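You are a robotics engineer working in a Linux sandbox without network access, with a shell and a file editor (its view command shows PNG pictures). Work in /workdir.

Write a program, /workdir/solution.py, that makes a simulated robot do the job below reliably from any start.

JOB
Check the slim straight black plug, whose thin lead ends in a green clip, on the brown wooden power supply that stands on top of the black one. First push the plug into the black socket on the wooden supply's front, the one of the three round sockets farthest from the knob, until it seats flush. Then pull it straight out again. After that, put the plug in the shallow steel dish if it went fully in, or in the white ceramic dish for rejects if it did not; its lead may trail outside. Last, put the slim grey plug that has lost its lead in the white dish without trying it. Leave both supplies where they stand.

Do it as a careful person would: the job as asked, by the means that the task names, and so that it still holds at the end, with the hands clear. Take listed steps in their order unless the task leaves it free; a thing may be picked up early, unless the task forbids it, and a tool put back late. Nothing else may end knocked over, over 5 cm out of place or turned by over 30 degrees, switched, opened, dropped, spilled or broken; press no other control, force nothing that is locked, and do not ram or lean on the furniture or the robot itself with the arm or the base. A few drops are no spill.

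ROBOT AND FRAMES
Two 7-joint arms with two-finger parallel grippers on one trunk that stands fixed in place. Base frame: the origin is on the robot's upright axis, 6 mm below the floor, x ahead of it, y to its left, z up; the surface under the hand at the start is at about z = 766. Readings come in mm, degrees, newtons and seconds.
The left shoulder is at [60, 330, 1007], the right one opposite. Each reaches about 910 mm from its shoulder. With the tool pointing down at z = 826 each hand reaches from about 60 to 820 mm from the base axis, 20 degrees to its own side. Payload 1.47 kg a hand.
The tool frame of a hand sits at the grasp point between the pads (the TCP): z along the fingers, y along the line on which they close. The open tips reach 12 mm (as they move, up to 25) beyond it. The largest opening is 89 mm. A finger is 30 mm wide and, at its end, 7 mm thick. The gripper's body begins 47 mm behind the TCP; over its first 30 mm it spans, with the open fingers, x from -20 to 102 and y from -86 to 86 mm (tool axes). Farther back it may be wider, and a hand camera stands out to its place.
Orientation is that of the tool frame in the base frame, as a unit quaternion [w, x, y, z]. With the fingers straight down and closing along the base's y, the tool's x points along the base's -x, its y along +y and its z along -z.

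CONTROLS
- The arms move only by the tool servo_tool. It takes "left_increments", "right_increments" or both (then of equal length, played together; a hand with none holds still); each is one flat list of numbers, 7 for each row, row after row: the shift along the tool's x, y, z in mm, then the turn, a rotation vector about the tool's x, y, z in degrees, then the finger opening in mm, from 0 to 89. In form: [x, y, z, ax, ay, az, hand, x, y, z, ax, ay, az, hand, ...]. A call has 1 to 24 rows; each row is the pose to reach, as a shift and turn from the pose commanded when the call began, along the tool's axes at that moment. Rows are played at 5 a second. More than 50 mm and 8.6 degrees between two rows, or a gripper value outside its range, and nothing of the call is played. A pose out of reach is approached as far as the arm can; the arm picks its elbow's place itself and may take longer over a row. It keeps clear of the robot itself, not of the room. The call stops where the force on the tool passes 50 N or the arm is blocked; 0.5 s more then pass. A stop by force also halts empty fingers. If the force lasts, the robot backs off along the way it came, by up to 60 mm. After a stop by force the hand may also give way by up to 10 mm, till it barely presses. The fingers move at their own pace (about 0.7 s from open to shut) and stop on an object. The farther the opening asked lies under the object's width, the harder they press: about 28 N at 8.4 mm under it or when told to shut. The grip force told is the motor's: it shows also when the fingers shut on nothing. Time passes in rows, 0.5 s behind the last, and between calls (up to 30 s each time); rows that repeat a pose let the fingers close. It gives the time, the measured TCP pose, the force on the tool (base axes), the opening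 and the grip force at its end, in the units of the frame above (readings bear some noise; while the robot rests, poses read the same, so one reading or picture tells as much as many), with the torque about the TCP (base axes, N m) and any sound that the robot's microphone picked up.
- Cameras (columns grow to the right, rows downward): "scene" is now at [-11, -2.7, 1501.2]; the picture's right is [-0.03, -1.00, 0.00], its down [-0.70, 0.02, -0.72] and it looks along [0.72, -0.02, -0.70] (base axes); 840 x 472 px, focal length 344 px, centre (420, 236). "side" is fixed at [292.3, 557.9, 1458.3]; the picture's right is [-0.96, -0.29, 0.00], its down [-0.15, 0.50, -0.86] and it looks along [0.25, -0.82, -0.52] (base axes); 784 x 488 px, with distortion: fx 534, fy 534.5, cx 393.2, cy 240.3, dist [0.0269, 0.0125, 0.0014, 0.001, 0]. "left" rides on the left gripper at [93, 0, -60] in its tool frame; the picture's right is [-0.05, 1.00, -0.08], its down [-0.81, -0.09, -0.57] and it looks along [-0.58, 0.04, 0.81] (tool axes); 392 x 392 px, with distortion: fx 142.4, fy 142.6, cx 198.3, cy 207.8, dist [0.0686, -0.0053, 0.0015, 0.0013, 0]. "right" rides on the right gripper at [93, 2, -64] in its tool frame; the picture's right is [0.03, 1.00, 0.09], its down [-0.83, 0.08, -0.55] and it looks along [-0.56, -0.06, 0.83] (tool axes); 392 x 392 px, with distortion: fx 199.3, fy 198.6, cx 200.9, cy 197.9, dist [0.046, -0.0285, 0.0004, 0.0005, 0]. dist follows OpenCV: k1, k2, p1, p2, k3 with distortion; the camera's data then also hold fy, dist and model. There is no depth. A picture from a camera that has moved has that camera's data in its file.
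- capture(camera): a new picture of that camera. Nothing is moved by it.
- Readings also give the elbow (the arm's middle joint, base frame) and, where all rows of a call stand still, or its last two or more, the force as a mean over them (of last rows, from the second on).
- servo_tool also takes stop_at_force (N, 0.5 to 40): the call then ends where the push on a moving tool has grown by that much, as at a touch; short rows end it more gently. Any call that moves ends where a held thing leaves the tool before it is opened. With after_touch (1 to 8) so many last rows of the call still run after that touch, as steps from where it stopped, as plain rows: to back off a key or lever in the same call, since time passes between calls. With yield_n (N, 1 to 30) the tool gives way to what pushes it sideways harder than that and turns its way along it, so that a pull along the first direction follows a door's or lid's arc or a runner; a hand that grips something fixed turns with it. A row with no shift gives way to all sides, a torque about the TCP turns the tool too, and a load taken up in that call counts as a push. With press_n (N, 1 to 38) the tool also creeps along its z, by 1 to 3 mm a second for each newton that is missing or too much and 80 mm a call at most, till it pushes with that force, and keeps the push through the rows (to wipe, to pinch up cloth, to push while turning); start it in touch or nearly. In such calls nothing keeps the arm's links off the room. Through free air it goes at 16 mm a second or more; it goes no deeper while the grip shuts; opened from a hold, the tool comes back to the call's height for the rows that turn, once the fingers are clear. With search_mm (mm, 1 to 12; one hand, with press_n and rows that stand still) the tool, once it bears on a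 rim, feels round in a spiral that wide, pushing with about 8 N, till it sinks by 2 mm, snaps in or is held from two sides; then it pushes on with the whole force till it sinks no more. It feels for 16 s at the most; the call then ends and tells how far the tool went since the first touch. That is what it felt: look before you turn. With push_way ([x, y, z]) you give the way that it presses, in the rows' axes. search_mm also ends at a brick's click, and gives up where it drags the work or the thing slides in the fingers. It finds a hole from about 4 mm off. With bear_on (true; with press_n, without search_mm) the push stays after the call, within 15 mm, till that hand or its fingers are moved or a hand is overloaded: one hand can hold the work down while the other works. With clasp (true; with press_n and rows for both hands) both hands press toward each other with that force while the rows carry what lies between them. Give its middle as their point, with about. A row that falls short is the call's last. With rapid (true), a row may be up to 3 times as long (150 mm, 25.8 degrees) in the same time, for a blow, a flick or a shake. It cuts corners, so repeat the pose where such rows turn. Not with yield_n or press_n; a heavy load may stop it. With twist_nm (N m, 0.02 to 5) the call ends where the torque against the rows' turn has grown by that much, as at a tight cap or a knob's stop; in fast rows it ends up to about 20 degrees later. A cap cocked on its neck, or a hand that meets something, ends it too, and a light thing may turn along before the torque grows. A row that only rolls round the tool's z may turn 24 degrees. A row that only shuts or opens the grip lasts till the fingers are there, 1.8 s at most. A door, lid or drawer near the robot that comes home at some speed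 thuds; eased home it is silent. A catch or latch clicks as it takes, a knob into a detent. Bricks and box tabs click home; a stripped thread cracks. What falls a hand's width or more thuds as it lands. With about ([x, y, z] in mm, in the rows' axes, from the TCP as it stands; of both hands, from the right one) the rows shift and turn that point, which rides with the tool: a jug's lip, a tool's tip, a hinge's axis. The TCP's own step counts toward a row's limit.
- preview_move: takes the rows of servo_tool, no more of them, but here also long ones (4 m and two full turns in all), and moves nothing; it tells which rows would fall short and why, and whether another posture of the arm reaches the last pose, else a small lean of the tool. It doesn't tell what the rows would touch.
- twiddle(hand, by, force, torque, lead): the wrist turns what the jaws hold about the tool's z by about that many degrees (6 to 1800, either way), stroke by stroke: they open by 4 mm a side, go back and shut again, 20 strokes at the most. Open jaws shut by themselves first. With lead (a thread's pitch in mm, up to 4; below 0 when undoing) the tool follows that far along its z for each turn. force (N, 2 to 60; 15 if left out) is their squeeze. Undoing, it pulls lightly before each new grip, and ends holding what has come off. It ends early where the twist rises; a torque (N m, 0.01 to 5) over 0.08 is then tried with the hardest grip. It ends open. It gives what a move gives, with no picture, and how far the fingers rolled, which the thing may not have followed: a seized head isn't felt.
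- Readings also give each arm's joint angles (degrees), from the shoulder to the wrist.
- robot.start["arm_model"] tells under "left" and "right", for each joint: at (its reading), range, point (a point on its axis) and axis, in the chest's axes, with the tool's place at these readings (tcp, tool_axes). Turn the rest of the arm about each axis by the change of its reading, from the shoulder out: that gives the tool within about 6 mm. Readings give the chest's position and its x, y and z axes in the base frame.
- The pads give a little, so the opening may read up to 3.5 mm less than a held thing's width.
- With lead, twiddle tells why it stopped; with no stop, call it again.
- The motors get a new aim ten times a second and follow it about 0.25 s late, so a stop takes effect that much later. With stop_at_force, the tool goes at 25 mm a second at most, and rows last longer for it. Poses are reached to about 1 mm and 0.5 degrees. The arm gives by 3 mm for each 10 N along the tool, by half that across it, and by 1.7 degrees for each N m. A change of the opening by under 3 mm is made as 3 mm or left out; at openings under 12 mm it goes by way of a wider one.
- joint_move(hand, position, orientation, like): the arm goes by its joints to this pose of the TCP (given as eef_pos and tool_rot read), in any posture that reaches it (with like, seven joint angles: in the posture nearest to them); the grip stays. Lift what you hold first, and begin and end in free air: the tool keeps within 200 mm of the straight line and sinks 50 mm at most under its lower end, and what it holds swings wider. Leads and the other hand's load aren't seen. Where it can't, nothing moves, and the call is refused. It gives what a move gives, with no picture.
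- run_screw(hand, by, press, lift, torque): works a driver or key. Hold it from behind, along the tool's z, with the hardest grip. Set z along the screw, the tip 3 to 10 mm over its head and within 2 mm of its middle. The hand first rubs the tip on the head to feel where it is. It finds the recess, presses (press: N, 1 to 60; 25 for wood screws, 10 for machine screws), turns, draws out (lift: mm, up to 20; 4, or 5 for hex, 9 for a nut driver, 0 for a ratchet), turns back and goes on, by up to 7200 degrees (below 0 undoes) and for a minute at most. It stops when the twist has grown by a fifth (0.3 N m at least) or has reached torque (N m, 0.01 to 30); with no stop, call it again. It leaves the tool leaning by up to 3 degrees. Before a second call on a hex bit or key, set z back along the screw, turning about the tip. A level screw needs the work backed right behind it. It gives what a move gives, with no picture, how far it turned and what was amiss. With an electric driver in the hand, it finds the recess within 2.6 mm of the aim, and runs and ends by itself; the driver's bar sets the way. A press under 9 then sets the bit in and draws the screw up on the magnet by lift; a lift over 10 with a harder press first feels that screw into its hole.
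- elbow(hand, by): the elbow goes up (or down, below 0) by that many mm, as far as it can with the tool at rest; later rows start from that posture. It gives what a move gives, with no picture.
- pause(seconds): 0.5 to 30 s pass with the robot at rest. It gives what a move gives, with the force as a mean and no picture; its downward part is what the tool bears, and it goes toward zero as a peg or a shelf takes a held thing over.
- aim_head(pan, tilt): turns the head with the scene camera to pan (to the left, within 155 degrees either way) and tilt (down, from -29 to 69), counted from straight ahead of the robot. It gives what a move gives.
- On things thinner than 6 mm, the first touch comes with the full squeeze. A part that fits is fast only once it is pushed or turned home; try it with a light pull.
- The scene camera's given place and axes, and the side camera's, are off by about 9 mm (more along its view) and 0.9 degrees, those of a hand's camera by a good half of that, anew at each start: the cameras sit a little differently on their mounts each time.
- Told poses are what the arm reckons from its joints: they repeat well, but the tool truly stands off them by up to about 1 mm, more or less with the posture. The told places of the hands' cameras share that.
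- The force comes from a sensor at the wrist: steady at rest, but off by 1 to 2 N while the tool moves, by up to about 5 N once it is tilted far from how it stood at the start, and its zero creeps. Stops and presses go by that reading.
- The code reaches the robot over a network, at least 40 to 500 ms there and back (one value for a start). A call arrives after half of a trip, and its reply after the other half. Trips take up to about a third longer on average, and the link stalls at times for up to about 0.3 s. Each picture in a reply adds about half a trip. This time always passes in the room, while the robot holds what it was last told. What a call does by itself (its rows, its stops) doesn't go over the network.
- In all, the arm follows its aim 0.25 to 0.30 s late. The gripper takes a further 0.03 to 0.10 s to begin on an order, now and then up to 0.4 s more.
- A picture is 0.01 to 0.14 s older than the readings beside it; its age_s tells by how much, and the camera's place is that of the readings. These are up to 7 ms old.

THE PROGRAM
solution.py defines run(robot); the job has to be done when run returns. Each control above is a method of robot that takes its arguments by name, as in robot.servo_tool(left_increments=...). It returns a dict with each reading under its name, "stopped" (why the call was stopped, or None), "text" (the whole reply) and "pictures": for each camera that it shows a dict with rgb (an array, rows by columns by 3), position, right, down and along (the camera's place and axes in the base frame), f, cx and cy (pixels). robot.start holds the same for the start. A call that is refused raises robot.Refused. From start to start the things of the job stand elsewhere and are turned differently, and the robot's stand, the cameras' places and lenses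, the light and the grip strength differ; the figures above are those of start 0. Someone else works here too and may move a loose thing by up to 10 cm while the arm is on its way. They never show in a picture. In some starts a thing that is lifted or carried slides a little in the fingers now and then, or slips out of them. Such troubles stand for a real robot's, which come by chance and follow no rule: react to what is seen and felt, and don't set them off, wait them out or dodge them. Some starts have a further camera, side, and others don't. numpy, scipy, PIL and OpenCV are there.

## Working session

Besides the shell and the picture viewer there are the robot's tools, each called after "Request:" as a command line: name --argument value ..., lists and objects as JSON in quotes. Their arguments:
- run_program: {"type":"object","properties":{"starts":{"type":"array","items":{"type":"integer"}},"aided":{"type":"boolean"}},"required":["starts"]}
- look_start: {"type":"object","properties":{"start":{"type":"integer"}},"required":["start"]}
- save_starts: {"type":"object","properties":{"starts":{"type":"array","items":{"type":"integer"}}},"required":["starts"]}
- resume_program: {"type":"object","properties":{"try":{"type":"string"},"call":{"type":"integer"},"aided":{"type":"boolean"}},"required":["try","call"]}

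Start 0 reads:
clock: 0.0
left_eef_pos: [313.9, 63.9, 1253.4]
left_tool_rot: [0.0, 0.0, 1.0, 0.0]
left_wrist_force: [0.0, 0.0, 0.0]
left_ft_torque: [0.0, 0.0, 0.0]
left_finger_gap: 88.9
left_gripper_force: 0.0
left_joint angles: [43.3, -10.2, 2.4, 79.1, 0.5, 111.1, -134.1]
left_elbow: [58.9, 328.1, 1304.9]
right_eef_pos: [345.3, -185.2, 1200.8]
right_tool_rot: [0.0, 0.0, 1.0, 0.0]
right_wrist_force: [0.0, 0.0, 0.0]
right_ft_torque: [0.0, 0.0, 0.0]
right_finger_gap: 88.9
right_gripper_force: 0.0
right_joint angles: [66.1, -28.2, -24.9, 100.9, -11.8, 104.6, -139.1]
right_elbow: [41.1, -426.9, 1288.0]
chest position: [0.2, 0.0, 1007.0]
chest axes: [[1.0, -0.0003, 0.0], [0.0003, 1.0, 0.0], [0.0, 0.0, 1.0]]
head pan, tilt: [-1.7, 44.2]
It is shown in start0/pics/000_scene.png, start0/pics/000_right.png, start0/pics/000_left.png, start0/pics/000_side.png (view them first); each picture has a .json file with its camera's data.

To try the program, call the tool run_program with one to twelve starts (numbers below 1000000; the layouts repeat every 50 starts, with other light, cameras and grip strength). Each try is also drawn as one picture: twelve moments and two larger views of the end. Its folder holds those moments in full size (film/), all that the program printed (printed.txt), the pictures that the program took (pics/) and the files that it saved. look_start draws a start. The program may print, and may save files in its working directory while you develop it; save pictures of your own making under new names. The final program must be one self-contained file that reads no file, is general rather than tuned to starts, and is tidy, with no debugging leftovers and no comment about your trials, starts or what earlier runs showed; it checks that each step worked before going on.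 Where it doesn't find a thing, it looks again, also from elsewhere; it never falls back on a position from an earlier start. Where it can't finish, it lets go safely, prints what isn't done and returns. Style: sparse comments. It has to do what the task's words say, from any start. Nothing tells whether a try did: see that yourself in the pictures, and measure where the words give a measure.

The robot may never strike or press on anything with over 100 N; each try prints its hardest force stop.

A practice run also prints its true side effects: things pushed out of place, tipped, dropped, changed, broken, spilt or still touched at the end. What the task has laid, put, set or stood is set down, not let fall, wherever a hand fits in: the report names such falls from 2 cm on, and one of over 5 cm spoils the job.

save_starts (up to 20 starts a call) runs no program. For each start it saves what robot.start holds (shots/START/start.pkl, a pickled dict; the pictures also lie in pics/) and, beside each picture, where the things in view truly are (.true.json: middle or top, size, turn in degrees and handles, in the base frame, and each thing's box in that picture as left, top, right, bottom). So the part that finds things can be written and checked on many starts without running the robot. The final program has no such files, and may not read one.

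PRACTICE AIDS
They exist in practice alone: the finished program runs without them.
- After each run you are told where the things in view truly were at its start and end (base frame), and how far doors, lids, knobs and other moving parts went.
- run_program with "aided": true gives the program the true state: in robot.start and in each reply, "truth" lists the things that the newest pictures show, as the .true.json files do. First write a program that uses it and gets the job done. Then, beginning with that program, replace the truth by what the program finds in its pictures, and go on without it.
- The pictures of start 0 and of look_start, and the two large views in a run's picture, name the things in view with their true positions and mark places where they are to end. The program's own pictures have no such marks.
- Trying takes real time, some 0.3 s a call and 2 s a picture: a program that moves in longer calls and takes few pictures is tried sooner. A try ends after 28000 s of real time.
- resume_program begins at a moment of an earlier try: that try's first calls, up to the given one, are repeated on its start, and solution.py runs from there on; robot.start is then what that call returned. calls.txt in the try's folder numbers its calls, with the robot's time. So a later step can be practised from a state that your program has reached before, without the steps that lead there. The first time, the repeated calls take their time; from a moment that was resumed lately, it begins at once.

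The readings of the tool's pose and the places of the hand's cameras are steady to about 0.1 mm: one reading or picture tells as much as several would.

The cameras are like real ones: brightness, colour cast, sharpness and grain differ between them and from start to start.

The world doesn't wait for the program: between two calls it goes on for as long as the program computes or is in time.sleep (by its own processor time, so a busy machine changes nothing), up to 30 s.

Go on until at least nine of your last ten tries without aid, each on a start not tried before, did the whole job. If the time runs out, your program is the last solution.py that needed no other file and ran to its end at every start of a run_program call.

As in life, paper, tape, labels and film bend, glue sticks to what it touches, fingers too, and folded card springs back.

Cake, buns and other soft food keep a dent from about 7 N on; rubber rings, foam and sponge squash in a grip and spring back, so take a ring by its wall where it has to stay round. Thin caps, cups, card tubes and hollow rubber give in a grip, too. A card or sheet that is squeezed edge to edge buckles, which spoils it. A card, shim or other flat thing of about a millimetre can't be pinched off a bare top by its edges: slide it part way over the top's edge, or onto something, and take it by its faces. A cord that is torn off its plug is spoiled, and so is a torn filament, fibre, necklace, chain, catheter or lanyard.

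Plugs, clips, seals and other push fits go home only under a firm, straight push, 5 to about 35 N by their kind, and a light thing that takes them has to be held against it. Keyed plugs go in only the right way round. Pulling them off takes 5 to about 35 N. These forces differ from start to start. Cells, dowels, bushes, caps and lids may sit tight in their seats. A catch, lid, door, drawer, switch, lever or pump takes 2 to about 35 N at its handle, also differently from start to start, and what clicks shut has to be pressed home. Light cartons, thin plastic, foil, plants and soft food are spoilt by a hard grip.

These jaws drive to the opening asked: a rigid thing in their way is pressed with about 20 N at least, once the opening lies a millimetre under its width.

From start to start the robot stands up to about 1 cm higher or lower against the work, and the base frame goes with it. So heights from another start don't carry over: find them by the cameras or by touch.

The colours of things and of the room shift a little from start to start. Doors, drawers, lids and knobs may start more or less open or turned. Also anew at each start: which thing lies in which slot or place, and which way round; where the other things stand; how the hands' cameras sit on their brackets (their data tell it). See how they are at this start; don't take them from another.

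```bash
cd /workdir && ls -laR . | head -60 && for f in start0/pics/*.json; do echo $f; cat $f; echo; done; nproc; free -g; python3 -c "import cv2, scipy, numpy; print(cv2.__version__, scipy.__version__, numpy.__version__)"; pip list 2>/dev/null
```

```text
.:
total 16
drwxr-xr-x  4 agent agent 4096 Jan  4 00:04 .
drwxr-xr-x 22 root  root  4096 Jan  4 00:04 ..
drwxr-xr-x  2 agent agent 4096 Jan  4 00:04 pics
drwxr-xr-x  3 agent agent 4096 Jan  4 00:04 start0

./pics:
total 8
drwxr-xr-x 2 agent agent 4096 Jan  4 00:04 .
drwxr-xr-x 4 agent agent 4096 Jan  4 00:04 ..

./start0:
total 12
drwxr-xr-x 3 agent agent 4096 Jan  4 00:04 .
drwxr-xr-x 4 agent agent 4096 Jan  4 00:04 ..
drwxr-xr-x 2 agent agent 4096 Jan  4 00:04 pics

./start0/pics:
total 1776
drwxr-xr-x 2 agent agent   4096 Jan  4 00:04 .
drwxr-xr-x 3 agent agent   4096 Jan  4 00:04 ..
-rw-r--r-- 1 agent agent    271 Jan  1  1970 000_left.json
-rw-r--r-- 1 agent agent 246410 Jan  1  1970 000_left.png
-rw-r--r-- 1 agent agent    275 Jan  1  1970 000_right.json
-rw-r--r-- 1 agent agent 231194 Jan  1  1970 000_right.png
-rw-r--r-- 1 agent agent    196 Jan  1  1970 000_scene.json
-rw-r--r-- 1 agent agent 688723 Jan  1  1970 000_scene.png
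-rw-r--r-- 1 agent agent    270 Jan  1  1970 000_side.json
-rw-r--r-- 1 agent agent 615274 Jan  1  1970 000_side.png
start0/pics/000_left.json
{"position": [219.6, 63.0, 1315.2], "right": [0.0486, 0.9956, 0.0799], "down": [0.813, -0.086, 0.5759], "along": [0.5802, 0.0369, -0.8136], "f": 142.4, "cx": 198.3, "cy": 207.8, "fy": 142.6, "dist": [0.0686, -0.0053, 0.0015, 0.0013, 0], "model": "radial", "age_s": 0.136}
start0/pics/000_right.json
{"position": [252.1, -181.1, 1263.4], "right": [-0.0334, 0.9953, -0.0911], "down": [0.8294, 0.0784, 0.5531], "along": [0.5577, -0.057, -0.8281], "f": 199.3, "cx": 200.9, "cy": 197.9, "fy": 198.6, "dist": [0.046, -0.0285, 0.0004, 0.0005, 0], "model": "radial", "age_s": 0.121}
start0/pics/000_scene.json
{"position": [-11.0, -2.7, 1501.2], "right": [-0.0303, -0.9995, 0.0], "down": [-0.6968, 0.0211, -0.7169], "along": [0.7166, -0.0217, -0.6971], "f": 344.4, "cx": 420.0, "cy": 236.0, "age_s": 0.127}
start0/pics/000_side.json
{"position": [292.3, 557.9, 1458.3], "right": [-0.9577, -0.2877, 0.0], "down": [-0.1487, 0.4951, -0.856], "along": [0.2463, -0.8198, -0.517], "f": 534.0, "cx": 393.2, "cy": 240.3, "fy": 534.5, "dist": [0.0269, 0.0125, 0.0014, 0.001, 0], "model": "radial", "age_s": 0.11}
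2
               total        used        free      shared  buff/cache   available
Mem:               3           0           3           0           0           3
Swap:              0           0           0
4.12.0 1.16.1 2.3.5
```

View /workdir/start0/pics/000_scene.png

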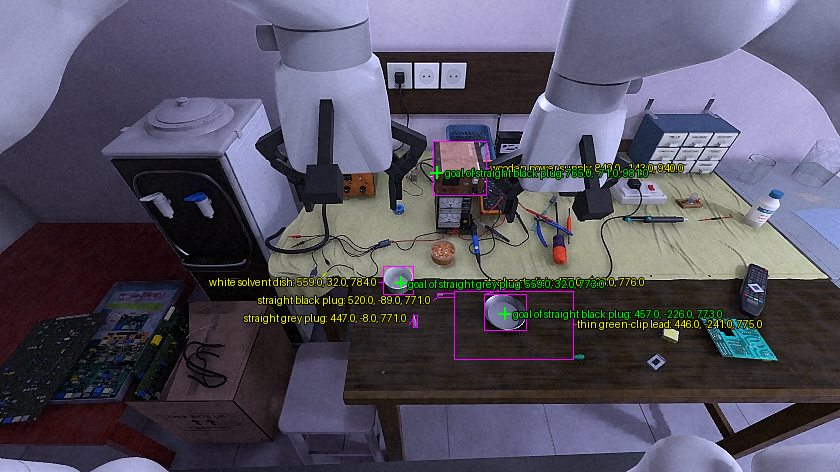

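View /workdir/start0/pics/000_right.png

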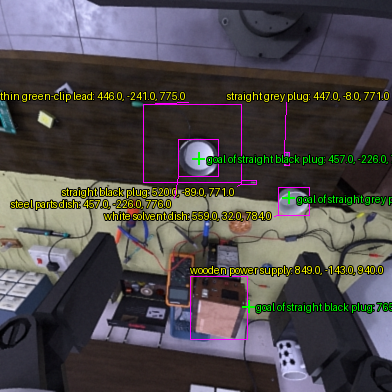

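View /workdir/start0/pics/000_left.png

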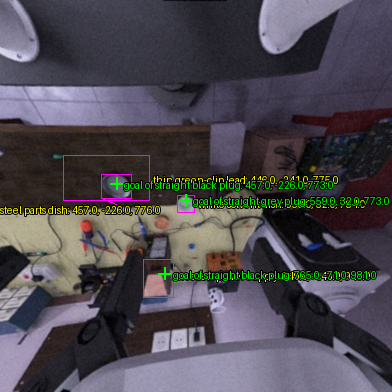

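View /workdir/start0/pics/000_side.png

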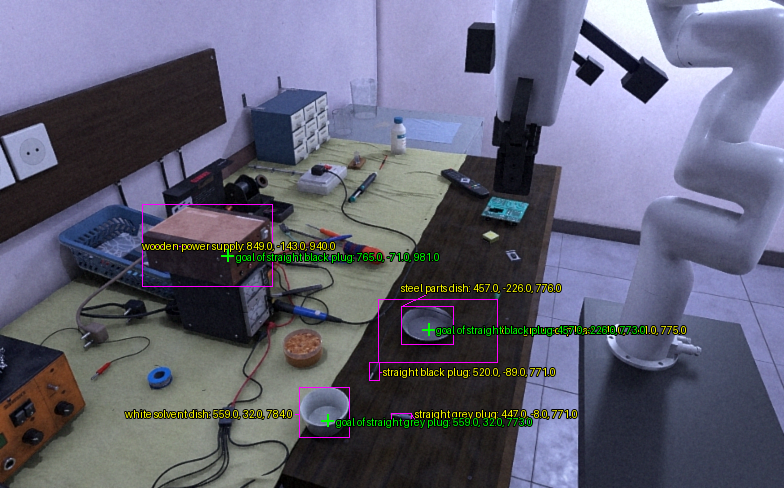

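Request:
save_starts --starts '[0,1,2,3,4,5,6,7,8,9,10,11,12,13,14,15,16,17,18,19]'

```text
shots/0: start.pkl, pics/000_scene.true.json, pics/000_right.true.json, pics/000_left.true.json, pics/000_side.true.json
shots/1: start.pkl, pics/000_scene.true.json, pics/000_right.true.json, pics/000_left.true.json, pics/000_side.true.json
shots/2: start.pkl, pics/000_scene.true.json, pics/000_right.true.json, pics/000_left.true.json, pics/000_side.true.json
shots/3: start.pkl, pics/000_scene.true.json, pics/000_right.true.json, pics/000_left.true.json, pics/000_side.true.json
shots/4: start.pkl, pics/000_scene.true.json, pics/000_right.true.json, pics/000_left.true.json, pics/000_side.true.json
shots/5: start.pkl, pics/000_scene.true.json, pics/000_right.true.json, pics/000_left.true.json, pics/000_side.true.json
shots/6: start.pkl, pics/000_scene.true.json, pics/000_right.true.json, pics/000_left.true.json, pics/000_side.true.json
shots/7: start.pkl, pics/000_scene.true.json, pics/000_right.true.json, pics/000_left.true.json, pics/000_side.true.json
shots/8: start.pkl, pics/000_scene.true.json, pics/000_right.true.json, pics/000_left.true.json, pics/000_side.true.json
shots/9: start.pkl, pics/000_scene.true.json, pics/000_right.true.json, pics/000_left.true.json, pics/000_side.true.json
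shots/10: start.pkl, pics/000_scene.true.json, pics/000_right.true.json, pics/000_left.true.json, pics/000_side.true.json
shots/11: start.pkl, pics/000_scene.true.json, pics/000_right.true.json, pics/000_left.true.json, pics/000_side.true.json
shots/12: start.pkl, pics/000_scene.true.json, pics/000_right.true.json, pics/000_left.true.json, pics/000_side.true.json
shots/13: start.pkl, pics/000_scene.true.json, pics/000_right.true.json, pics/000_left.true.json, pics/000_side.true.json
shots/14: start.pkl, pics/000_scene.true.json, pics/000_right.true.json, pics/000_left.true.json, pics/000_side.true.json
shots/15: start.pkl, pics/000_scene.true.json, pics/000_right.true.json, pics/000_left.true.json, pics/000_side.true.json
shots/16: start.pkl, pics/000_scene.true.json, pics/000_right.true.json, pics/000_left.true.json, pics/000_side.true.json
shots/17: start.pkl, pics/000_scene.true.json, pics/000_right.true.json, pics/000_left.true.json, pics/000_side.true.json
shots/18: start.pkl, pics/000_scene.true.json, pics/000_right.true.json, pics/000_left.true.json, pics/000_side.true.json
shots/19: start.pkl, pics/000_scene.true.json, pics/000_right.true.json, pics/000_left.true.json, pics/000_side.true.json
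```

```bash
cd /workdir && ls -R shots/0; python3 -m json.tool shots/0/pics/000_scene.true.json | tr -d ' \n' ; echo; python3 -c "
import pickle
d=pickle.load(open('shots/0/start.pkl','rb'))
for k,v in d.items():
    if k=='pictures':
        for c,p in v.items(): print(c,{a:(b.shape if a=='rgb' else b) for a,b in p.items()})
    else: print(k,':',v)
"
```

```text
shots/0:
pics
start.pkl

shots/0/pics:
000_left.json
000_left.png
000_left.true.json
000_right.json
000_right.png
000_right.true.json
000_scene.json
000_scene.png
000_scene.true.json
000_side.json
000_side.png
000_side.true.json
{"time_s":0.0,"things":[{"name":"straightblackplug","centre":[520.0,-89.0,771.0],"size":[9.0,9.0,41.0],"yaw":-2.0,"tilt":90,"foot_top_z":[766.0,776.0],"box":[437,293,454,297]},{"name":"woodenpowersupply","centre":[849.0,-143.0,940.0],"size":[136.0,172.0,74.0],"yaw":-92.0,"tilt":3,"foot_top_z":[900.0,980.0],"box":[433,141,486,195]},{"name":"steelpartsdish","centre":[457.0,-226.0,776.0],"size":[100.0,98.0,19.0],"yaw":175.0,"tilt":0,"foot_top_z":[766.0,786.0],"box":[484,294,526,330]},{"name":"straightgreyplug","centre":[447.0,-8.0,771.0],"size":[8.0,8.0,33.0],"yaw":-85.0,"tilt":90,"foot_top_z":[766.0,775.0],"box":[413,315,417,327]},{"name":"whitesolventdish","centre":[559.0,32.0,784.0],"size":[76.0,74.0,35.0],"yaw":177.0,"tilt":0,"foot_top_z":[766.0,801.0],"box":[383,266,413,294]},{"name":"thingreen-cliplead","centre":[446.0,-241.0,775.0],"corners":[[531.0,-204.0,768.0],[519.0,-108.0,771.0],[342.0,-316.0,767.0],[342.0,-358.0,771.0]],"top_z":790.0,"box":[454,291,573,359]}]}
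stopped : None
text : clock: 0.0
left_eef_pos: [313.9, 63.9, 1253.4]
left_tool_rot: [0.0, 0.0, 1.0, 0.0]
left_wrist_force: [0.0, 0.0, 0.0]
left_ft_torque: [0.0, 0.0, 0.0]
left_finger_gap: 88.9
left_gripper_force: 0.0
left_joint angles: [43.3, -10.2, 2.4, 79.1, 0.5, 111.1, -134.1]
left_elbow: [58.9, 328.1, 1304.9]
right_eef_pos: [345.3, -185.2, 1200.8]
right_tool_rot: [0.0, 0.0, 1.0, 0.0]
right_wrist_force: [0.0, 0.0, 0.0]
right_ft_torque: [0.0, 0.0, 0.0]
right_finger_gap: 88.9
right_gripper_force: 0.0
right_joint angles: [66.1, -28.2, -24.9, 100.9, -11.8, 104.6, -139.1]
right_elbow: [41.1, -426.9, 1288.0]
chest position: [0.2, 0.0, 1007.0]
chest axes: [[1.0, -0.0003, 0.0], [0.0003, 1.0, 0.0], [0.0, 0.0, 1.0]]
head pan, tilt: [-1.7, 44.2]
clock : 0.0
left_eef_pos : [313.9, 63.9, 1253.4]
left_tool_rot : [0.0, 0.0, 1.0, 0.0]
left_wrist_force : [0.0, 0.0, 0.0]
left_ft_torque : [0.0, 0.0, 0.0]
left_finger_gap : 88.9
left_gripper_force : 0.0
left_joint angles : [43.3, -10.2, 2.4, 79.1, 0.5, 111.1, -134.1]
left_elbow : [58.9, 328.1, 1304.9]
right_eef_pos : [345.3, -185.2, 1200.8]
right_tool_rot : [0.0, 0.0, 1.0, 0.0]
right_wrist_force : [0.0, 0.0, 0.0]
right_ft_torque : [0.0, 0.0, 0.0]
right_finger_gap : 88.9
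right_gripper_force : 0.0
right_joint angles : [66.1, -28.2, -24.9, 100.9, -11.8, 104.6, -139.1]
right_elbow : [41.1, -426.9, 1288.0]
chest position : [0.2, 0.0, 1007.0]
chest axes : [[1.0, -0.0003, 0.0], [0.0003, 1.0, 0.0], [0.0, 0.0, 1.0]]
head pan, tilt : [-1.7, 44.2]
scene {'position': array([ -11. ,   -2.7, 1501.2]), 'right': array([-0.0303, -0.9995,  0.    ]), 'down': array([-0.6968,  0.0211, -0.7169]), 'along': array([ 0.7166, -0.0217, -0.6971]), 'f': 344.4, 'cx': 420.0, 'cy': 236.0, 'age_s': 0.127, 'rgb': (472, 840, 3)}
right {'position': array([ 252.1, -181.1, 1263.4]), 'right': array([-0.0334,  0.9953, -0.0911]), 'down': array([0.8294, 0.0784, 0.5531]), 'along': array([ 0.5577, -0.057 , -0.8281]), 'f': 199.3, 'cx': 200.9, 'cy': 197.9, 'fy': 198.6, 'dist': array([ 0.046 , -0.0285,  0.0004,  0.0005,  0.    ]), 'model': 'radial', 'age_s': 0.121, 'rgb': (392, 392, 3)}
left {'position': array([ 219.6,   63. , 1315.2]), 'right': array([0.0486, 0.9956, 0.0799]), 'down': array([ 0.813 , -0.086 ,  0.5759]), 'along': array([ 0.5802,  0.0369, -0.8136]), 'f': 142.4, 'cx': 198.3, 'cy': 207.8, 'fy': 142.6, 'dist': array([ 0.0686, -0.0053,  0.0015,  0.0013,  0.    ]), 'model': 'radial', 'age_s': 0.136, 'rgb': (392, 392, 3)}
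side {'position': array([ 292.3,  557.9, 1458.3]), 'right': array([-0.9577, -0.2877,  0.    ]), 'down': array([-0.1487,  0.4951, -0.856 ]), 'along': array([ 0.2463, -0.8198, -0.517 ]), 'f': 534.0, 'cx': 393.2, 'cy': 240.3, 'fy': 534.5, 'dist': array([0.0269, 0.0125, 0.0014, 0.001 , 0.    ]), 'model': 'radial', 'age_s': 0.11, 'rgb': (488, 784, 3)}
arm_model : {'left': {'at': [43.33, -10.17, 2.43, 79.06, 0.47, 111.08, -134.12], 'range': [[-175.0, 175.0], [-116.0, 118.0], [-175.0, 175.0], [-3.0, 181.0], [-175.0, 175.0], [-95.0, 178.0], [-175.0, 175.0]], 'point': [[60.0, 330.0, 0.0], [60.0, 330.0, 0.0], [22.4, 365.5, 288.4], [58.4, 328.4, 297.7], [261.0, 118.6, 493.2], [261.0, 118.6, 493.2], [313.9, 64.0, 396.3]], 'axis': [[0.0, 0.0, -1.0], [0.6862, 0.7275, 0.0], [0.1284, -0.1211, -0.9843], [0.7159, 0.6982, 0.0075], [-0.6495, 0.6698, -0.3599], [0.718, 0.6961, -0.0002], [0.0, 0.0003, 1.0]], 'slides': [False, False, False, False, False, False, False], 'tcp': [313.9, 64.0, 246.5], 'tool_axes': [[-1.0, 0.0001, 0.0], [0.0001, 1.0, -0.0003], [0.0, -0.0003, -1.0]]}, 'right': {'at': [66.15, -28.16, -24.89, 100.94, -11.84, 104.65, -139.11], 'range': [[-175.0, 175.0], [-116.0, 118.0], [-175.0, 175.0], [-3.0, 181.0], [-175.0, 175.0], [-95.0, 178.0], [-175.0, 175.0]], 'point': [[60.0, -330.0, 0.0], [60.0, -330.0, 0.0], [4.1, -456.5, 258.3], [41.3, -427.0, 280.8], [287.8, -234.8, 440.8], [287.8, -234.8, 440.8], [345.3, -185.1, 343.8]], 'axis': [[0.0, 0.0, 1.0], [-0.9146, 0.4044, 0.0], [-0.1908, -0.4316, 0.8817], [-0.6796, 0.7062, 0.1986], [0.7317, 0.6329, 0.253], [-0.6542, 0.7563, 0.0001], [0.0001, 0.0002, -1.0]], 'slides': [False, False, False, False, False, False, False], 'tcp': [345.3, -185.0, 194.0], 'tool_axes': [[-1.0, 0.0005, -0.0001], [0.0005, 1.0, 0.0002], [0.0001, 0.0002, -1.0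]]}}
```

View /workdir/shots/0/pics/000_scene.png

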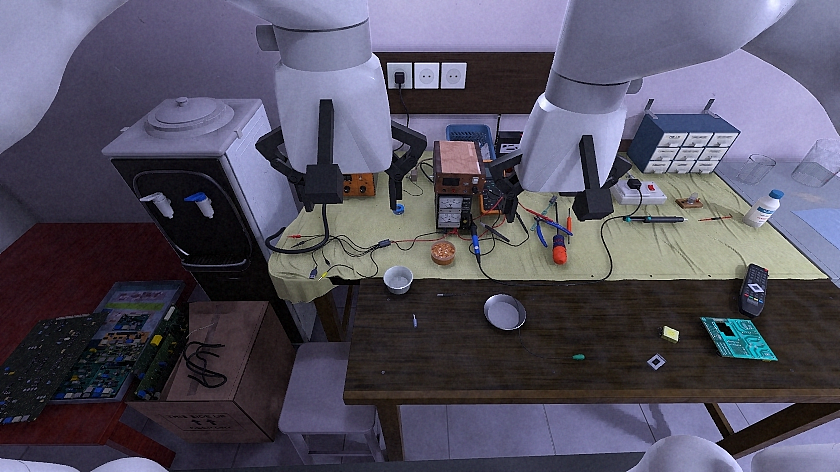

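```bash
cd /workdir && cat > tab.py <<'E'
import json,glob,pickle,sys,os
for s in sorted(int(x) for x in os.listdir('shots')):
    T={}
    for f in glob.glob(f'shots/{s}/pics/*.true.json'):
        for t in json.load(open(f))['things']: T[t['name']]=t
    d=pickle.load(open(f'shots/{s}/start.pkl','rb'))
    print(s,d['left_eef_pos'],d['right_eef_pos'],d['head pan, tilt'],list(d['pictures']),[round(d['pictures'][c]['f']) for c in d['pictures']])
    for n in sorted(T):
        t=T[n]; print('   ',n,t['centre'],t.get('size'),t.get('yaw'),t.get('tilt'),t.get('foot_top_z'),t.get('corners',''), {k:v for k,v in t.items() if k not in ('name','centre','size','yaw','tilt','foot_top_z','corners','box','top_z')})
E
python3 tab.py
```

```text
0 [313.9, 63.9, 1253.4] [345.3, -185.2, 1200.8] [-1.7, 44.2] ['scene', 'right', 'left', 'side'] [344, 199, 142, 534]
    steel parts dish [457.0, -226.0, 776.0] [100.0, 98.0, 19.0] 175.0 0 [766.0, 786.0]  {}
    straight black plug [520.0, -89.0, 771.0] [9.0, 9.0, 41.0] -2.0 90 [766.0, 776.0]  {}
    straight grey plug [447.0, -8.0, 771.0] [8.0, 8.0, 33.0] -85.0 90 [766.0, 775.0]  {}
    thin green-clip lead [446.0, -241.0, 775.0] None None None None [[531.0, -204.0, 768.0], [519.0, -108.0, 771.0], [342.0, -316.0, 767.0], [342.0, -358.0, 771.0]] {}
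    white solvent dish [559.0, 32.0, 784.0] [76.0, 74.0, 35.0] 177.0 0 [766.0, 801.0]  {}
    wooden power supply [849.0, -143.0, 940.0] [136.0, 172.0, 74.0] -92.0 3 [900.0, 980.0]  {}
1 [299.6, 112.4, 1271.5] [291.2, -133.2, 1278.1] [5.4, 49.0] ['scene', 'right', 'left', 'side'] [312, 202, 198, 490]
    steel parts dish [413.0, -182.0, 776.0] [100.0, 98.0, 19.0] 144.0 0 [766.0, 786.0]  {}
    straight black plug [497.0, -40.0, 771.0] [9.0, 9.0, 41.0] 2.0 90 [766.0, 776.0]  {}
    straight grey plug [446.0, 43.0, 770.0] [8.0, 8.0, 33.0] -82.0 90 [766.0, 775.0]  {}
    white solvent dish [289.0, 146.0, 784.0] [76.0, 74.0, 35.0] -94.0 0 [766.0, 801.0]  {}
    wooden power supply [832.0, -73.0, 940.0] [136.0, 172.0, 74.0] -91.0 3 [900.0, 980.0]  {}
2 [351.5, 173.2, 1224.2] [351.4, -173.7, 1234.8] [13.8, 46.7] ['scene', 'right', 'left', 'side'] [383, 171, 176, 553]
    steel parts dish [362.0, -39.0, 767.0] [100.0, 98.0, 19.0] -66.0 0 [757.0, 776.0]  {}
    straight black plug [537.0, -47.0, 762.0] [9.0, 9.0, 41.0] 3.0 89 [757.0, 766.0]  {}
    straight grey plug [462.0, 45.0, 761.0] [8.0, 8.0, 33.0] -73.0 90 [757.0, 765.0]  {}
    white solvent dish [403.0, 129.0, 774.0] [76.0, 74.0, 35.0] -11.0 0 [757.0, 792.0]  {}
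    wooden power supply [870.0, -74.0, 931.0] [136.0, 172.0, 74.0] -87.0 3 [891.0, 971.0]  {}
3 [300.3, 111.7, 1287.4] [282.0, -151.7, 1303.3] [-12.9, 54.2] ['scene', 'right', 'left', 'side'] [310, 204, 179, 543]
    steel parts dish [416.0, -127.0, 779.0] [100.0, 98.0, 19.0] -97.0 0 [770.0, 789.0]  {}
    straight black plug [483.0, -79.0, 774.0] [9.0, 9.0, 41.0] -4.0 90 [769.0, 779.0]  {}
    straight grey plug [425.0, 19.0, 774.0] [8.0, 8.0, 33.0] -89.0 90 [770.0, 778.0]  {}
    white solvent dish [283.0, 115.0, 787.0] [76.0, 74.0, 35.0] 154.0 0 [770.0, 804.0]  {}
    wooden power supply [813.0, -147.0, 943.0] [136.0, 172.0, 74.0] -96.0 3 [903.0, 984.0]  {}
4 [358.2, 157.6, 1212.2] [353.2, -168.7, 1192.5] [-30.5, 51.8] ['scene', 'right', 'left', 'side'] [324, 176, 190, 574]
    steel parts dish [359.0, -205.0, 760.0] [100.0, 98.0, 19.0] 111.0 0 [751.0, 770.0]  {}
    straight black plug [467.0, -64.0, 755.0] [9.0, 9.0, 41.0] -5.0 90 [750.0, 760.0]  {}
    straight grey plug [421.0, 33.0, 755.0] [8.0, 8.0, 33.0] -102.0 90 [751.0, 759.0]  {}
    thin green-clip lead [392.0, -223.0, 757.0] None None None None [[468.0, -125.0, 752.0], [466.0, -84.0, 755.0], [274.0, -323.0, 755.0], [274.0, -323.0, 755.0]] {}
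    white solvent dish [342.0, 102.0, 768.0] [76.0, 74.0, 35.0] 7.0 0 [751.0, 785.0]  {}
    wooden power supply [793.0, -138.0, 924.0] [136.0, 172.0, 74.0] -95.0 3 [884.0, 965.0]  {}
    wooden supply knob [696.0, -172.0, 911.0] None None None None  {'handles': [[694.0, -172.0, 911.0]], 'moves': 'turns', 'axis': [1.0, -0.09, 0.0], 'pivot': [703.0, -173.0, 911.0], 'now': -135.0, 'shut_open': [-135.0, 135.0]}
    wooden supply switch [699.0, -170.0, 939.0] None None None None  {'handles': [[695.0, -170.0, 943.0]], 'moves': 'turns', 'axis': [0.09, 0.99, 0.05], 'pivot': [702.0, -170.0, 940.0], 'now': -12.0, 'shut_open': [-12.0, 12.0]}
5 [358.1, 158.7, 1223.5] [362.4, -148.3, 1242.6] [-14.7, 54.6] ['scene', 'right', 'left', 'side'] [361, 199, 167, 594]
    steel parts dish [348.0, -89.0, 779.0] [100.0, 98.0, 19.0] 79.0 0 [769.0, 788.0]  {}
    straight black plug [470.0, -16.0, 773.0] [9.0, 9.0, 41.0] 0.0 89 [769.0, 778.0]  {}
    straight grey plug [421.0, 66.0, 773.0] [8.0, 8.0, 33.0] -106.0 90 [769.0, 777.0]  {}
    white solvent dish [266.0, 44.0, 786.0] [76.0, 74.0, 35.0] -16.0 0 [769.0, 803.0]  {}
    wooden power supply [801.0, -64.0, 943.0] [136.0, 172.0, 74.0] -91.0 3 [903.0, 983.0]  {}
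6 [289.4, 136.3, 1288.8] [363.4, -145.1, 1237.9] [11.6, 46.5] ['scene', 'right', 'left', 'side'] [392, 167, 171, 478]
    steel parts dish [351.0, -183.0, 779.0] [100.0, 98.0, 19.0] -115.0 0 [769.0, 789.0]  {}
    straight black plug [518.0, -4.0, 774.0] [9.0, 9.0, 41.0] 4.0 90 [769.0, 779.0]  {}
    straight grey plug [460.0, 91.0, 773.0] [8.0, 8.0, 33.0] -88.0 90 [769.0, 777.0]  {}
    white solvent dish [353.0, 91.0, 786.0] [76.0, 74.0, 35.0] 88.0 0 [769.0, 804.0]  {}
    wooden power supply [855.0, -29.0, 943.0] [136.0, 172.0, 74.0] -89.0 3 [903.0, 983.0]  {}
7 [313.3, 66.5, 1261.7] [352.5, -170.5, 1190.5] [20.6, 49.3] ['scene', 'right', 'left', 'side'] [380, 152, 188, 686]
    steel parts dish [373.0, -99.0, 766.0] [100.0, 98.0, 19.0] -167.0 0 [756.0, 775.0]  {}
    straight black plug [561.0, -79.0, 761.0] [9.0, 9.0, 41.0] -4.0 89 [756.0, 765.0]  {}
    straight grey plug [511.0, 1.0, 760.0] [8.0, 8.0, 33.0] -100.0 90 [756.0, 764.0]  {}
    white solvent dish [396.0, 9.0, 773.0] [76.0, 74.0, 35.0] -106.0 0 [756.0, 791.0]  {}
    wooden power supply [891.0, -150.0, 930.0] [136.0, 172.0, 74.0] -97.0 3 [889.0, 970.0]  {}
8 [311.4, 73.7, 1278.0] [337.6, -198.7, 1226.7] [4.1, 50.6] ['scene', 'right', 'left', 'side'] [283, 180, 168, 494]
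    steel parts dish [342.0, -263.0, 765.0] [100.0, 98.0, 19.0] -165.0 0 [756.0, 775.0]  {}
    straight black plug [528.0, -53.0, 760.0] [9.0, 9.0, 41.0] 6.0 90 [755.0, 765.0]  {}
    straight grey plug [455.0, 14.0, 760.0] [8.0, 8.0, 33.0] -73.0 90 [756.0, 764.0]  {}
    white solvent dish [318.0, 7.0, 773.0] [76.0, 74.0, 35.0] 22.0 0 [756.0, 790.0]  {}
    wooden power supply [862.0, -64.0, 929.0] [136.0, 172.0, 74.0] -84.0 3 [889.0, 970.0]  {}
9 [351.1, 172.2, 1193.4] [359.4, -157.8, 1260.0] [-15.2, 56.1] ['scene', 'right', 'left', 'side'] [334, 194, 172, 651]
    steel parts dish [327.0, -139.0, 777.0] [100.0, 98.0, 19.0] -128.0 0 [767.0, 787.0]  {}
    straight black plug [474.0, -41.0, 772.0] [9.0, 9.0, 41.0] -2.0 89 [767.0, 777.0]  {}
    straight grey plug [426.0, 52.0, 771.0] [8.0, 8.0, 33.0] -105.0 90 [767.0, 776.0]  {}
    white solvent dish [328.0, 60.0, 785.0] [76.0, 74.0, 35.0] -66.0 0 [767.0, 802.0]  {}
    wooden power supply [803.0, -98.0, 941.0] [136.0, 172.0, 74.0] -92.0 3 [901.0, 981.0]  {}
10 [378.3, 100.7, 1222.3] [343.7, -187.7, 1239.1] [-12.8, 52.1] ['scene', 'right', 'left', 'side'] [382, 163, 164, 519]
    steel parts dish [396.0, -234.0, 768.0] [100.0, 98.0, 19.0] 164.0 0 [758.0, 777.0]  {}
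    straight black plug [508.0, -49.0, 762.0] [9.0, 9.0, 41.0] -3.0 89 [758.0, 767.0]  {}
    straight grey plug [438.0, 38.0, 762.0] [8.0, 8.0, 33.0] -91.0 90 [758.0, 766.0]  {}
    white solvent dish [298.0, 135.0, 775.0] [76.0, 74.0, 35.0] -98.0 0 [758.0, 792.0]  {}
    wooden power supply [839.0, -115.0, 932.0] [136.0, 172.0, 74.0] -96.0 3 [891.0, 972.0]  {}
11 [286.2, 144.0, 1280.6] [379.3, -99.1, 1202.3] [-19.5, 59.0] ['scene', 'right', 'left', 'side'] [334, 183, 169, 512]
    steel parts dish [405.0, -173.0, 761.0] [100.0, 98.0, 19.0] -34.0 0 [752.0, 771.0]  {}
    straight black plug [473.0, 13.0, 756.0] [9.0, 9.0, 41.0] 5.0 89 [751.0, 761.0]  {}
    straight grey plug [405.0, 107.0, 756.0] [8.0, 8.0, 33.0] -89.0 90 [752.0, 760.0]  {}
    white solvent dish [285.0, 188.0, 769.0] [76.0, 74.0, 35.0] 113.0 0 [752.0, 786.0]  {}
    wooden power supply [806.0, -3.0, 926.0] [136.0, 172.0, 74.0] -85.0 3 [885.0, 966.0]  {}
    wooden supply knob [717.0, -53.0, 912.0] None None None None  {'handles': [[714.0, -53.0, 912.0]], 'moves': 'turns', 'axis': [1.0, 0.08, 0.0], 'pivot': [724.0, -52.0, 912.0], 'now': -135.0, 'shut_open': [-135.0, 135.0]}
    wooden supply switch [719.0, -51.0, 941.0] None None None None  {'handles': [[715.0, -51.0, 944.0]], 'moves': 'turns', 'axis': [-0.08, 1.0, 0.05], 'pivot': [722.0, -50.0, 941.0], 'now': -12.0, 'shut_open': [-12.0, 12.0]}
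12 [363.8, 144.2, 1218.2] [355.8, -162.7, 1177.9] [6.2, 46.2] ['scene', 'right', 'left', 'side'] [329, 158, 187, 486]
    steel parts dish [369.0, 126.0, 761.0] [100.0, 98.0, 19.0] 60.0 0 [751.0, 771.0]  {}
    straight black plug [566.0, -36.0, 756.0] [9.0, 9.0, 41.0] 1.0 89 [751.0, 761.0]  {}
    straight grey plug [495.0, 39.0, 756.0] [8.0, 8.0, 33.0] -73.0 90 [751.0, 760.0]  {}
    thin green-clip lead [487.0, -184.0, 753.0] None None None None [[582.0, -136.0, 752.0], [566.0, -56.0, 756.0], [392.0, -231.0, 753.0], [401.0, -314.0, 756.0]] {}
    white solvent dish [593.0, 56.0, 769.0] [76.0, 74.0, 35.0] 171.0 0 [751.0, 786.0]  {}
    wooden power supply [898.0, -75.0, 925.0] [136.0, 172.0, 74.0] -89.0 3 [885.0, 965.0]  {}
13 [303.7, 104.0, 1273.1] [354.0, -168.0, 1205.1] [6.7, 53.3] ['scene', 'right', 'left', 'side'] [387, 180, 161, 621]
    steel parts dish [342.0, -37.0, 761.0] [100.0, 98.0, 19.0] -116.0 0 [751.0, 771.0]  {}
    straight black plug [498.0, -69.0, 756.0] [9.0, 9.0, 41.0] 0.0 89 [751.0, 761.0]  {}
    straight grey plug [433.0, 28.0, 756.0] [8.0, 8.0, 33.0] -81.0 90 [751.0, 760.0]  {}
    white solvent dish [448.0, 116.0, 769.0] [76.0, 74.0, 35.0] 169.0 0 [751.0, 786.0]  {}
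    wooden power supply [831.0, -116.0, 925.0] [136.0, 172.0, 74.0] -93.0 3 [885.0, 965.0]  {}
14 [299.0, 115.1, 1284.1] [309.7, -82.6, 1271.3] [17.1, 51.7] ['scene', 'right', 'left', 'side'] [355, 171, 177, 574]
    steel parts dish [285.0, -63.0, 775.0] [100.0, 98.0, 19.0] 37.0 0 [765.0, 785.0]  {}
    straight black plug [474.0, -17.0, 770.0] [9.0, 9.0, 41.0] 0.0 90 [765.0, 775.0]  {}
    straight grey plug [404.0, 76.0, 769.0] [8.0, 8.0, 33.0] -88.0 90 [765.0, 773.0]  {}
    white solvent dish [365.0, 147.0, 782.0] [76.0, 74.0, 35.0] -96.0 0 [765.0, 800.0]  {}
    wooden power supply [804.0, -63.0, 939.0] [136.0, 172.0, 74.0] -90.0 3 [899.0, 979.0]  {}
15 [372.2, 122.6, 1189.2] [333.6, -205.4, 1245.7] [9.9, 50.7] ['scene', 'right', 'left', 'side'] [365, 181, 163, 539]
    steel parts dish [451.0, -169.0, 763.0] [100.0, 98.0, 19.0] -29.0 0 [753.0, 773.0]  {}
    straight black plug [536.0, -33.0, 758.0] [9.0, 9.0, 41.0] 3.0 90 [753.0, 763.0]  {}
    straight grey plug [462.0, 46.0, 757.0] [8.0, 8.0, 33.0] -107.0 90 [753.0, 761.0]  {}
    white solvent dish [329.0, -50.0, 770.0] [76.0, 74.0, 35.0] -25.0 0 [753.0, 788.0]  {}
    wooden power supply [869.0, -61.0, 927.0] [136.0, 172.0, 74.0] -87.0 3 [887.0, 967.0]  {}
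16 [349.3, 176.8, 1216.1] [294.4, -128.5, 1266.7] [-7.2, 48.1] ['scene', 'right', 'left', 'side'] [329, 180, 191, 556]
    steel parts dish [423.0, -72.0, 773.0] [100.0, 98.0, 19.0] 152.0 0 [764.0, 783.0]  {}
    straight black plug [564.0, -72.0, 768.0] [9.0, 9.0, 41.0] -2.0 90 [763.0, 773.0]  {}
    straight grey plug [503.0, 22.0, 768.0] [8.0, 8.0, 33.0] -85.0 90 [764.0, 772.0]  {}
    white solvent dish [384.0, 115.0, 781.0] [76.0, 74.0, 35.0] 86.0 0 [764.0, 798.0]  {}
    wooden power supply [896.0, -129.0, 937.0] [136.0, 172.0, 74.0] -95.0 3 [897.0, 978.0]  {}
17 [309.0, 84.6, 1270.0] [353.4, -169.1, 1252.1] [-16.1, 47.9] ['scene', 'right', 'left', 'side'] [342, 160, 162, 582]
    steel parts dish [453.0, -124.0, 778.0] [100.0, 98.0, 19.0] -27.0 0 [768.0, 788.0]  {}
    straight black plug [547.0, -80.0, 773.0] [9.0, 9.0, 41.0] -1.0 89 [768.0, 778.0]  {}
    straight grey plug [496.0, 5.0, 773.0] [8.0, 8.0, 33.0] -87.0 90 [768.0, 777.0]  {}
    white solvent dish [383.0, 31.0, 786.0] [76.0, 74.0, 35.0] 111.0 0 [768.0, 803.0]  {}
    wooden power supply [877.0, -129.0, 942.0] [136.0, 172.0, 74.0] -91.0 3 [902.0, 982.0]  {}
18 [308.3, 85.8, 1259.3] [360.2, -153.9, 1237.2] [-27.2, 52.6] ['scene', 'right', 'left', 'side'] [301, 166, 184, 551]
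    steel parts dish [449.0, -198.0, 761.0] [100.0, 98.0, 19.0] -78.0 0 [751.0, 770.0]  {}
    straight black plug [479.0, 0.0, 756.0] [9.0, 9.0, 41.0] 2.0 90 [751.0, 760.0]  {}
    straight grey plug [426.0, 78.0, 755.0] [8.0, 8.0, 33.0] -79.0 90 [751.0, 759.0]  {}
    white solvent dish [294.0, 13.0, 768.0] [76.0, 74.0, 35.0] 163.0 0 [751.0, 786.0]  {}
    wooden power supply [814.0, -33.0, 925.0] [136.0, 172.0, 74.0] -91.0 3 [885.0, 965.0]  {}
19 [318.6, 32.8, 1174.3] [320.2, -225.7, 1285.1] [-23.9, 44.3] ['scene', 'right', 'left', 'side'] [367, 165, 177, 519]
    steel parts dish [417.0, -398.0, 779.0] [100.0, 98.0, 19.0] 174.0 0 [769.0, 789.0]  {}
    straight black plug [535.0, -150.0, 774.0] [9.0, 9.0, 41.0] -7.0 89 [769.0, 779.0]  {}
    straight grey plug [493.0, -61.0, 773.0] [8.0, 8.0, 33.0] -109.0 90 [769.0, 778.0]  {}
    white solvent dish [423.0, -38.0, 787.0] [76.0, 74.0, 35.0] 77.0 0 [769.0, 804.0]  {}
    wooden power supply [858.0, -233.0, 943.0] [136.0, 172.0, 74.0] -97.0 3 [903.0, 983.0]  {}
```

```bash
cd /workdir && mkdir -p v && python3 -c "
import cv2,numpy as np
ims=[cv2.imread(f'shots/{s}/pics/000_scene.png') for s in (1,2,3,4,7,11)]
print([i.shape for i in ims])
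ims=[cv2.resize(i,(840,472)) for i in ims]
cv2.imwrite('v/a.png',np.vstack([np.hstack(ims[i:i+2]) for i in (0,2,4)]))
im=cv2.imread('shots/0/pics/000_side.png')
cv2.imwrite('v/b.png',cv2.resize(im[180:460,130:530],None,fx=4,fy=4,interpolation=cv2.INTER_CUBIC))
im=cv2.imread('shots/0/pics/000_scene.png')
cv2.imwrite('v/c.png',cv2.resize(im[120:380,360:620],None,fx=5,fy=5,interpolation=cv2.INTER_CUBIC))
import pickle
for s in range(20):
    d=pickle.load(open(f'shots/{s}/start.pkl','rb'))
    print(s,[p['rgb'].shape for p in d['pictures'].values()], d['pictures']['scene']['position'],d['chest position'], d['pictures']['right']['position']-d['right_eef_pos'],d['pictures']['right']['along'], d['right_tool_rot'],d['right_joint angles'])
"
```

```text
[(472, 840, 3), (472, 840, 3), (472, 840, 3), (472, 840, 3), (472, 840, 3), (472, 840, 3)]
0 [(472, 840, 3), (392, 392, 3), (392, 392, 3), (488, 784, 3)] [ -11.    -2.7 1501.2] [0.2, 0.0, 1007.0] [-93.2   4.1  62.6] [ 0.5577 -0.057  -0.8281] [0.0, 0.0, 1.0, 0.0] [66.1, -28.2, -24.9, 100.9, -11.8, 104.6, -139.1]
1 [(472, 840, 3), (392, 392, 3), (392, 392, 3), (488, 784, 3)] [ -16.1    8.1 1493.8] [0.0, 0.1, 1006.9] [-92.8  -3.1  56.8] [ 0.534  -0.0269 -0.845 ] [0.001, -0.001, 1.0, 0.0] [46.5, -18.7, -3.9, 81.8, -1.5, 116.7, -138.0]
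2 [(472, 840, 3), (392, 392, 3), (392, 392, 3), (488, 784, 3)] [ -15.9   21.2 1497.4] [0.0, -0.1, 1007.2] [-91.8   6.6  58.9] [ 0.5302 -0.0417 -0.8469] [0.001, 0.0, 1.0, 0.0] [69.8, -22.9, -27.4, 90.6, -11.0, 109.6, -139.5]
3 [(472, 840, 3), (392, 392, 3), (392, 392, 3), (488, 784, 3)] [ -23.6  -17.9 1486.3] [-0.0, 0.2, 1007.1] [-93.6  -4.9  59.8] [ 0.4851 -0.0626 -0.8723] [0.001, -0.001, 1.0, 0.0] [48.5, -18.0, -6.1, 75.6, -2.3, 122.2, -138.6]
4 [(472, 840, 3), (392, 392, 3), (392, 392, 3), (488, 784, 3)] [ -30.3  -42.2 1489.7] [-0.0, -0.1, 1007.1] [-87.4   5.9  63. ] [ 0.5574 -0.0644 -0.8277] [0.0, -0.001, 1.0, 0.0] [68.4, -26.3, -26.3, 101.0, -11.6, 102.6, -138.2]
5 [(472, 840, 3), (392, 392, 3), (392, 392, 3), (488, 784, 3)] [ -24.7  -20.2 1485.7] [0.1, -0.1, 1006.9] [-92.3  -4.1  62.9] [ 0.5832 -0.0482 -0.8109] [0.0, 0.001, 1.0, 0.0] [62.9, -16.0, -23.5, 85.0, -6.7, 109.6, -142.0]
6 [(472, 840, 3), (392, 392, 3), (392, 392, 3), (488, 784, 3)] [ -14.9   17.9 1497.7] [-0.1, -0.1, 1007.0] [-96.1  -0.7  62.2] [ 0.4714 -0.0293 -0.8815] [0.0, 0.0, 1.0, -0.001] [64.3, -16.1, -24.3, 85.8, -7.0, 108.9, -141.5]
7 [(472, 840, 3), (392, 392, 3), (392, 392, 3), (488, 784, 3)] [ -21.5   30.3 1493.4] [0.1, 0.0, 1007.0] [-90.    8.6  59. ] [ 0.4879  0.0375 -0.8721] [-0.001, 0.0, 1.0, 0.0] [67.7, -26.5, -26.0, 101.6, -11.5, 102.4, -138.4]
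8 [(472, 840, 3), (392, 392, 3), (392, 392, 3), (488, 784, 3)] [ -17.7    6.  1491.4] [-0.0, -0.1, 1006.9] [-93.6  -3.6  59.6] [ 0.4879  0.0561 -0.8711] [0.0, 0.0, 1.0, -0.001] [69.1, -28.7, -26.2, 95.9, -13.1, 109.9, -138.7]
9 [(472, 840, 3), (392, 392, 3), (392, 392, 3), (488, 784, 3)] [ -26.6  -20.5 1483.6] [-0.1, 0.0, 1006.9] [-91.2  -2.3  58.2] [ 0.5392 -0.0382 -0.8413] [0.001, 0.001, 1.0, 0.0] [65.3, -15.7, -25.7, 81.0, -7.4, 112.9, -142.3]
10 [(472, 840, 3), (392, 392, 3), (392, 392, 3), (488, 784, 3)] [ -21.2  -18.4 1489.2] [0.1, 0.1, 1006.9] [-95.4   1.1  61.8] [ 0.52    0.0109 -0.8541] [0.0, -0.001, 1.0, 0.0] [69.2, -25.1, -26.7, 91.3, -11.7, 111.0, -139.6]
11 [(472, 840, 3), (392, 392, 3), (392, 392, 3), (488, 784, 3)] [ -31.9  -24.9 1479.8] [0.0, -0.0, 1007.1] [-82.5   7.   56.6] [ 0.5322  0.0045 -0.8466] [0.0, 0.002, 1.0, 0.0] [42.0, -10.6, -5.1, 89.0, -1.0, 101.5, -143.0]
12 [(472, 840, 3), (392, 392, 3), (392, 392, 3), (488, 784, 3)] [ -13.3    9.7 1498.2] [-0.1, -0.1, 1006.9] [-89.7   2.5  61.4] [ 0.5016 -0.0357 -0.8644] [0.0, 0.0, 1.0, 0.0] [69.0, -26.5, -26.9, 103.7, -11.8, 100.1, -137.5]
13 [(472, 840, 3), (392, 392, 3), (392, 392, 3), (488, 784, 3)] [ -21.     9.5 1487.6] [-0.1, -0.1, 1007.0] [-87.4   6.3  58. ] [ 0.5742 -0.     -0.8188] [0.001, 0.0, 1.0, 0.0] [65.9, -24.4, -24.9, 97.9, -10.4, 104.2, -139.6]
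14 [(472, 840, 3), (392, 392, 3), (392, 392, 3), (488, 784, 3)] [ -22.4   24.5 1489.8] [0.2, 0.1, 1007.1] [-91.8  -1.   58.3] [ 0.521   0.0554 -0.8517] [0.001, 0.0, 1.0, 0.0] [38.2, -11.0, 5.1, 76.2, 1.0, 114.6, -136.3]
15 [(472, 840, 3), (392, 392, 3), (392, 392, 3), (488, 784, 3)] [ -18.8   14.5 1491.4] [-0.2, -0.3, 1007.0] [-91.2  -4.   62.9] [ 0.4428 -0.0584 -0.8948] [0.0, 0.0, 1.0, 0.0] [69.8, -28.0, -26.4, 91.6, -13.1, 113.3, -139.2]
16 [(472, 840, 3), (392, 392, 3), (392, 392, 3), (488, 784, 3)] [ -15.4  -11.  1495.2] [0.1, -0.1, 1006.9] [-88.9   4.9  59. ] [ 0.5143  0.0593 -0.8555] [0.0, 0.001, 1.0, 0.0] [46.6, -19.3, -3.9, 84.7, -1.4, 114.5, -137.5]
17 [(472, 840, 3), (392, 392, 3), (392, 392, 3), (488, 784, 3)] [ -18.   -24.4 1495.5] [-0.1, 0.0, 1007.3] [-91.8   7.2  57.2] [ 0.4597  0.0683 -0.8855] [0.001, 0.0, 1.0, 0.001] [70.1, -19.9, -28.1, 85.1, -9.9, 112.2, -140.4]
18 [(472, 840, 3), (392, 392, 3), (392, 392, 3), (488, 784, 3)] [ -28.7  -37.6 1488.6] [-0.0, -0.0, 1007.1] [-90.1   1.2  61.1] [ 0.5586  0.0268 -0.829 ] [0.0, 0.0, 1.0, 0.0] [67.2, -18.3, -26.2, 87.3, -8.4, 109.0, -140.7]
19 [(472, 840, 3), (392, 392, 3), (392, 392, 3), (488, 784, 3)] [ -18.8  -36.9 1501. ] [0.1, 0.1, 1007.0] [-85.9   0.2  60.4] [ 0.4765  0.029  -0.8787] [0.001, 0.0, 1.0, 0.0] [70.7, -26.4, -26.7, 82.1, -13.5, 121.1, -140.6]
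```

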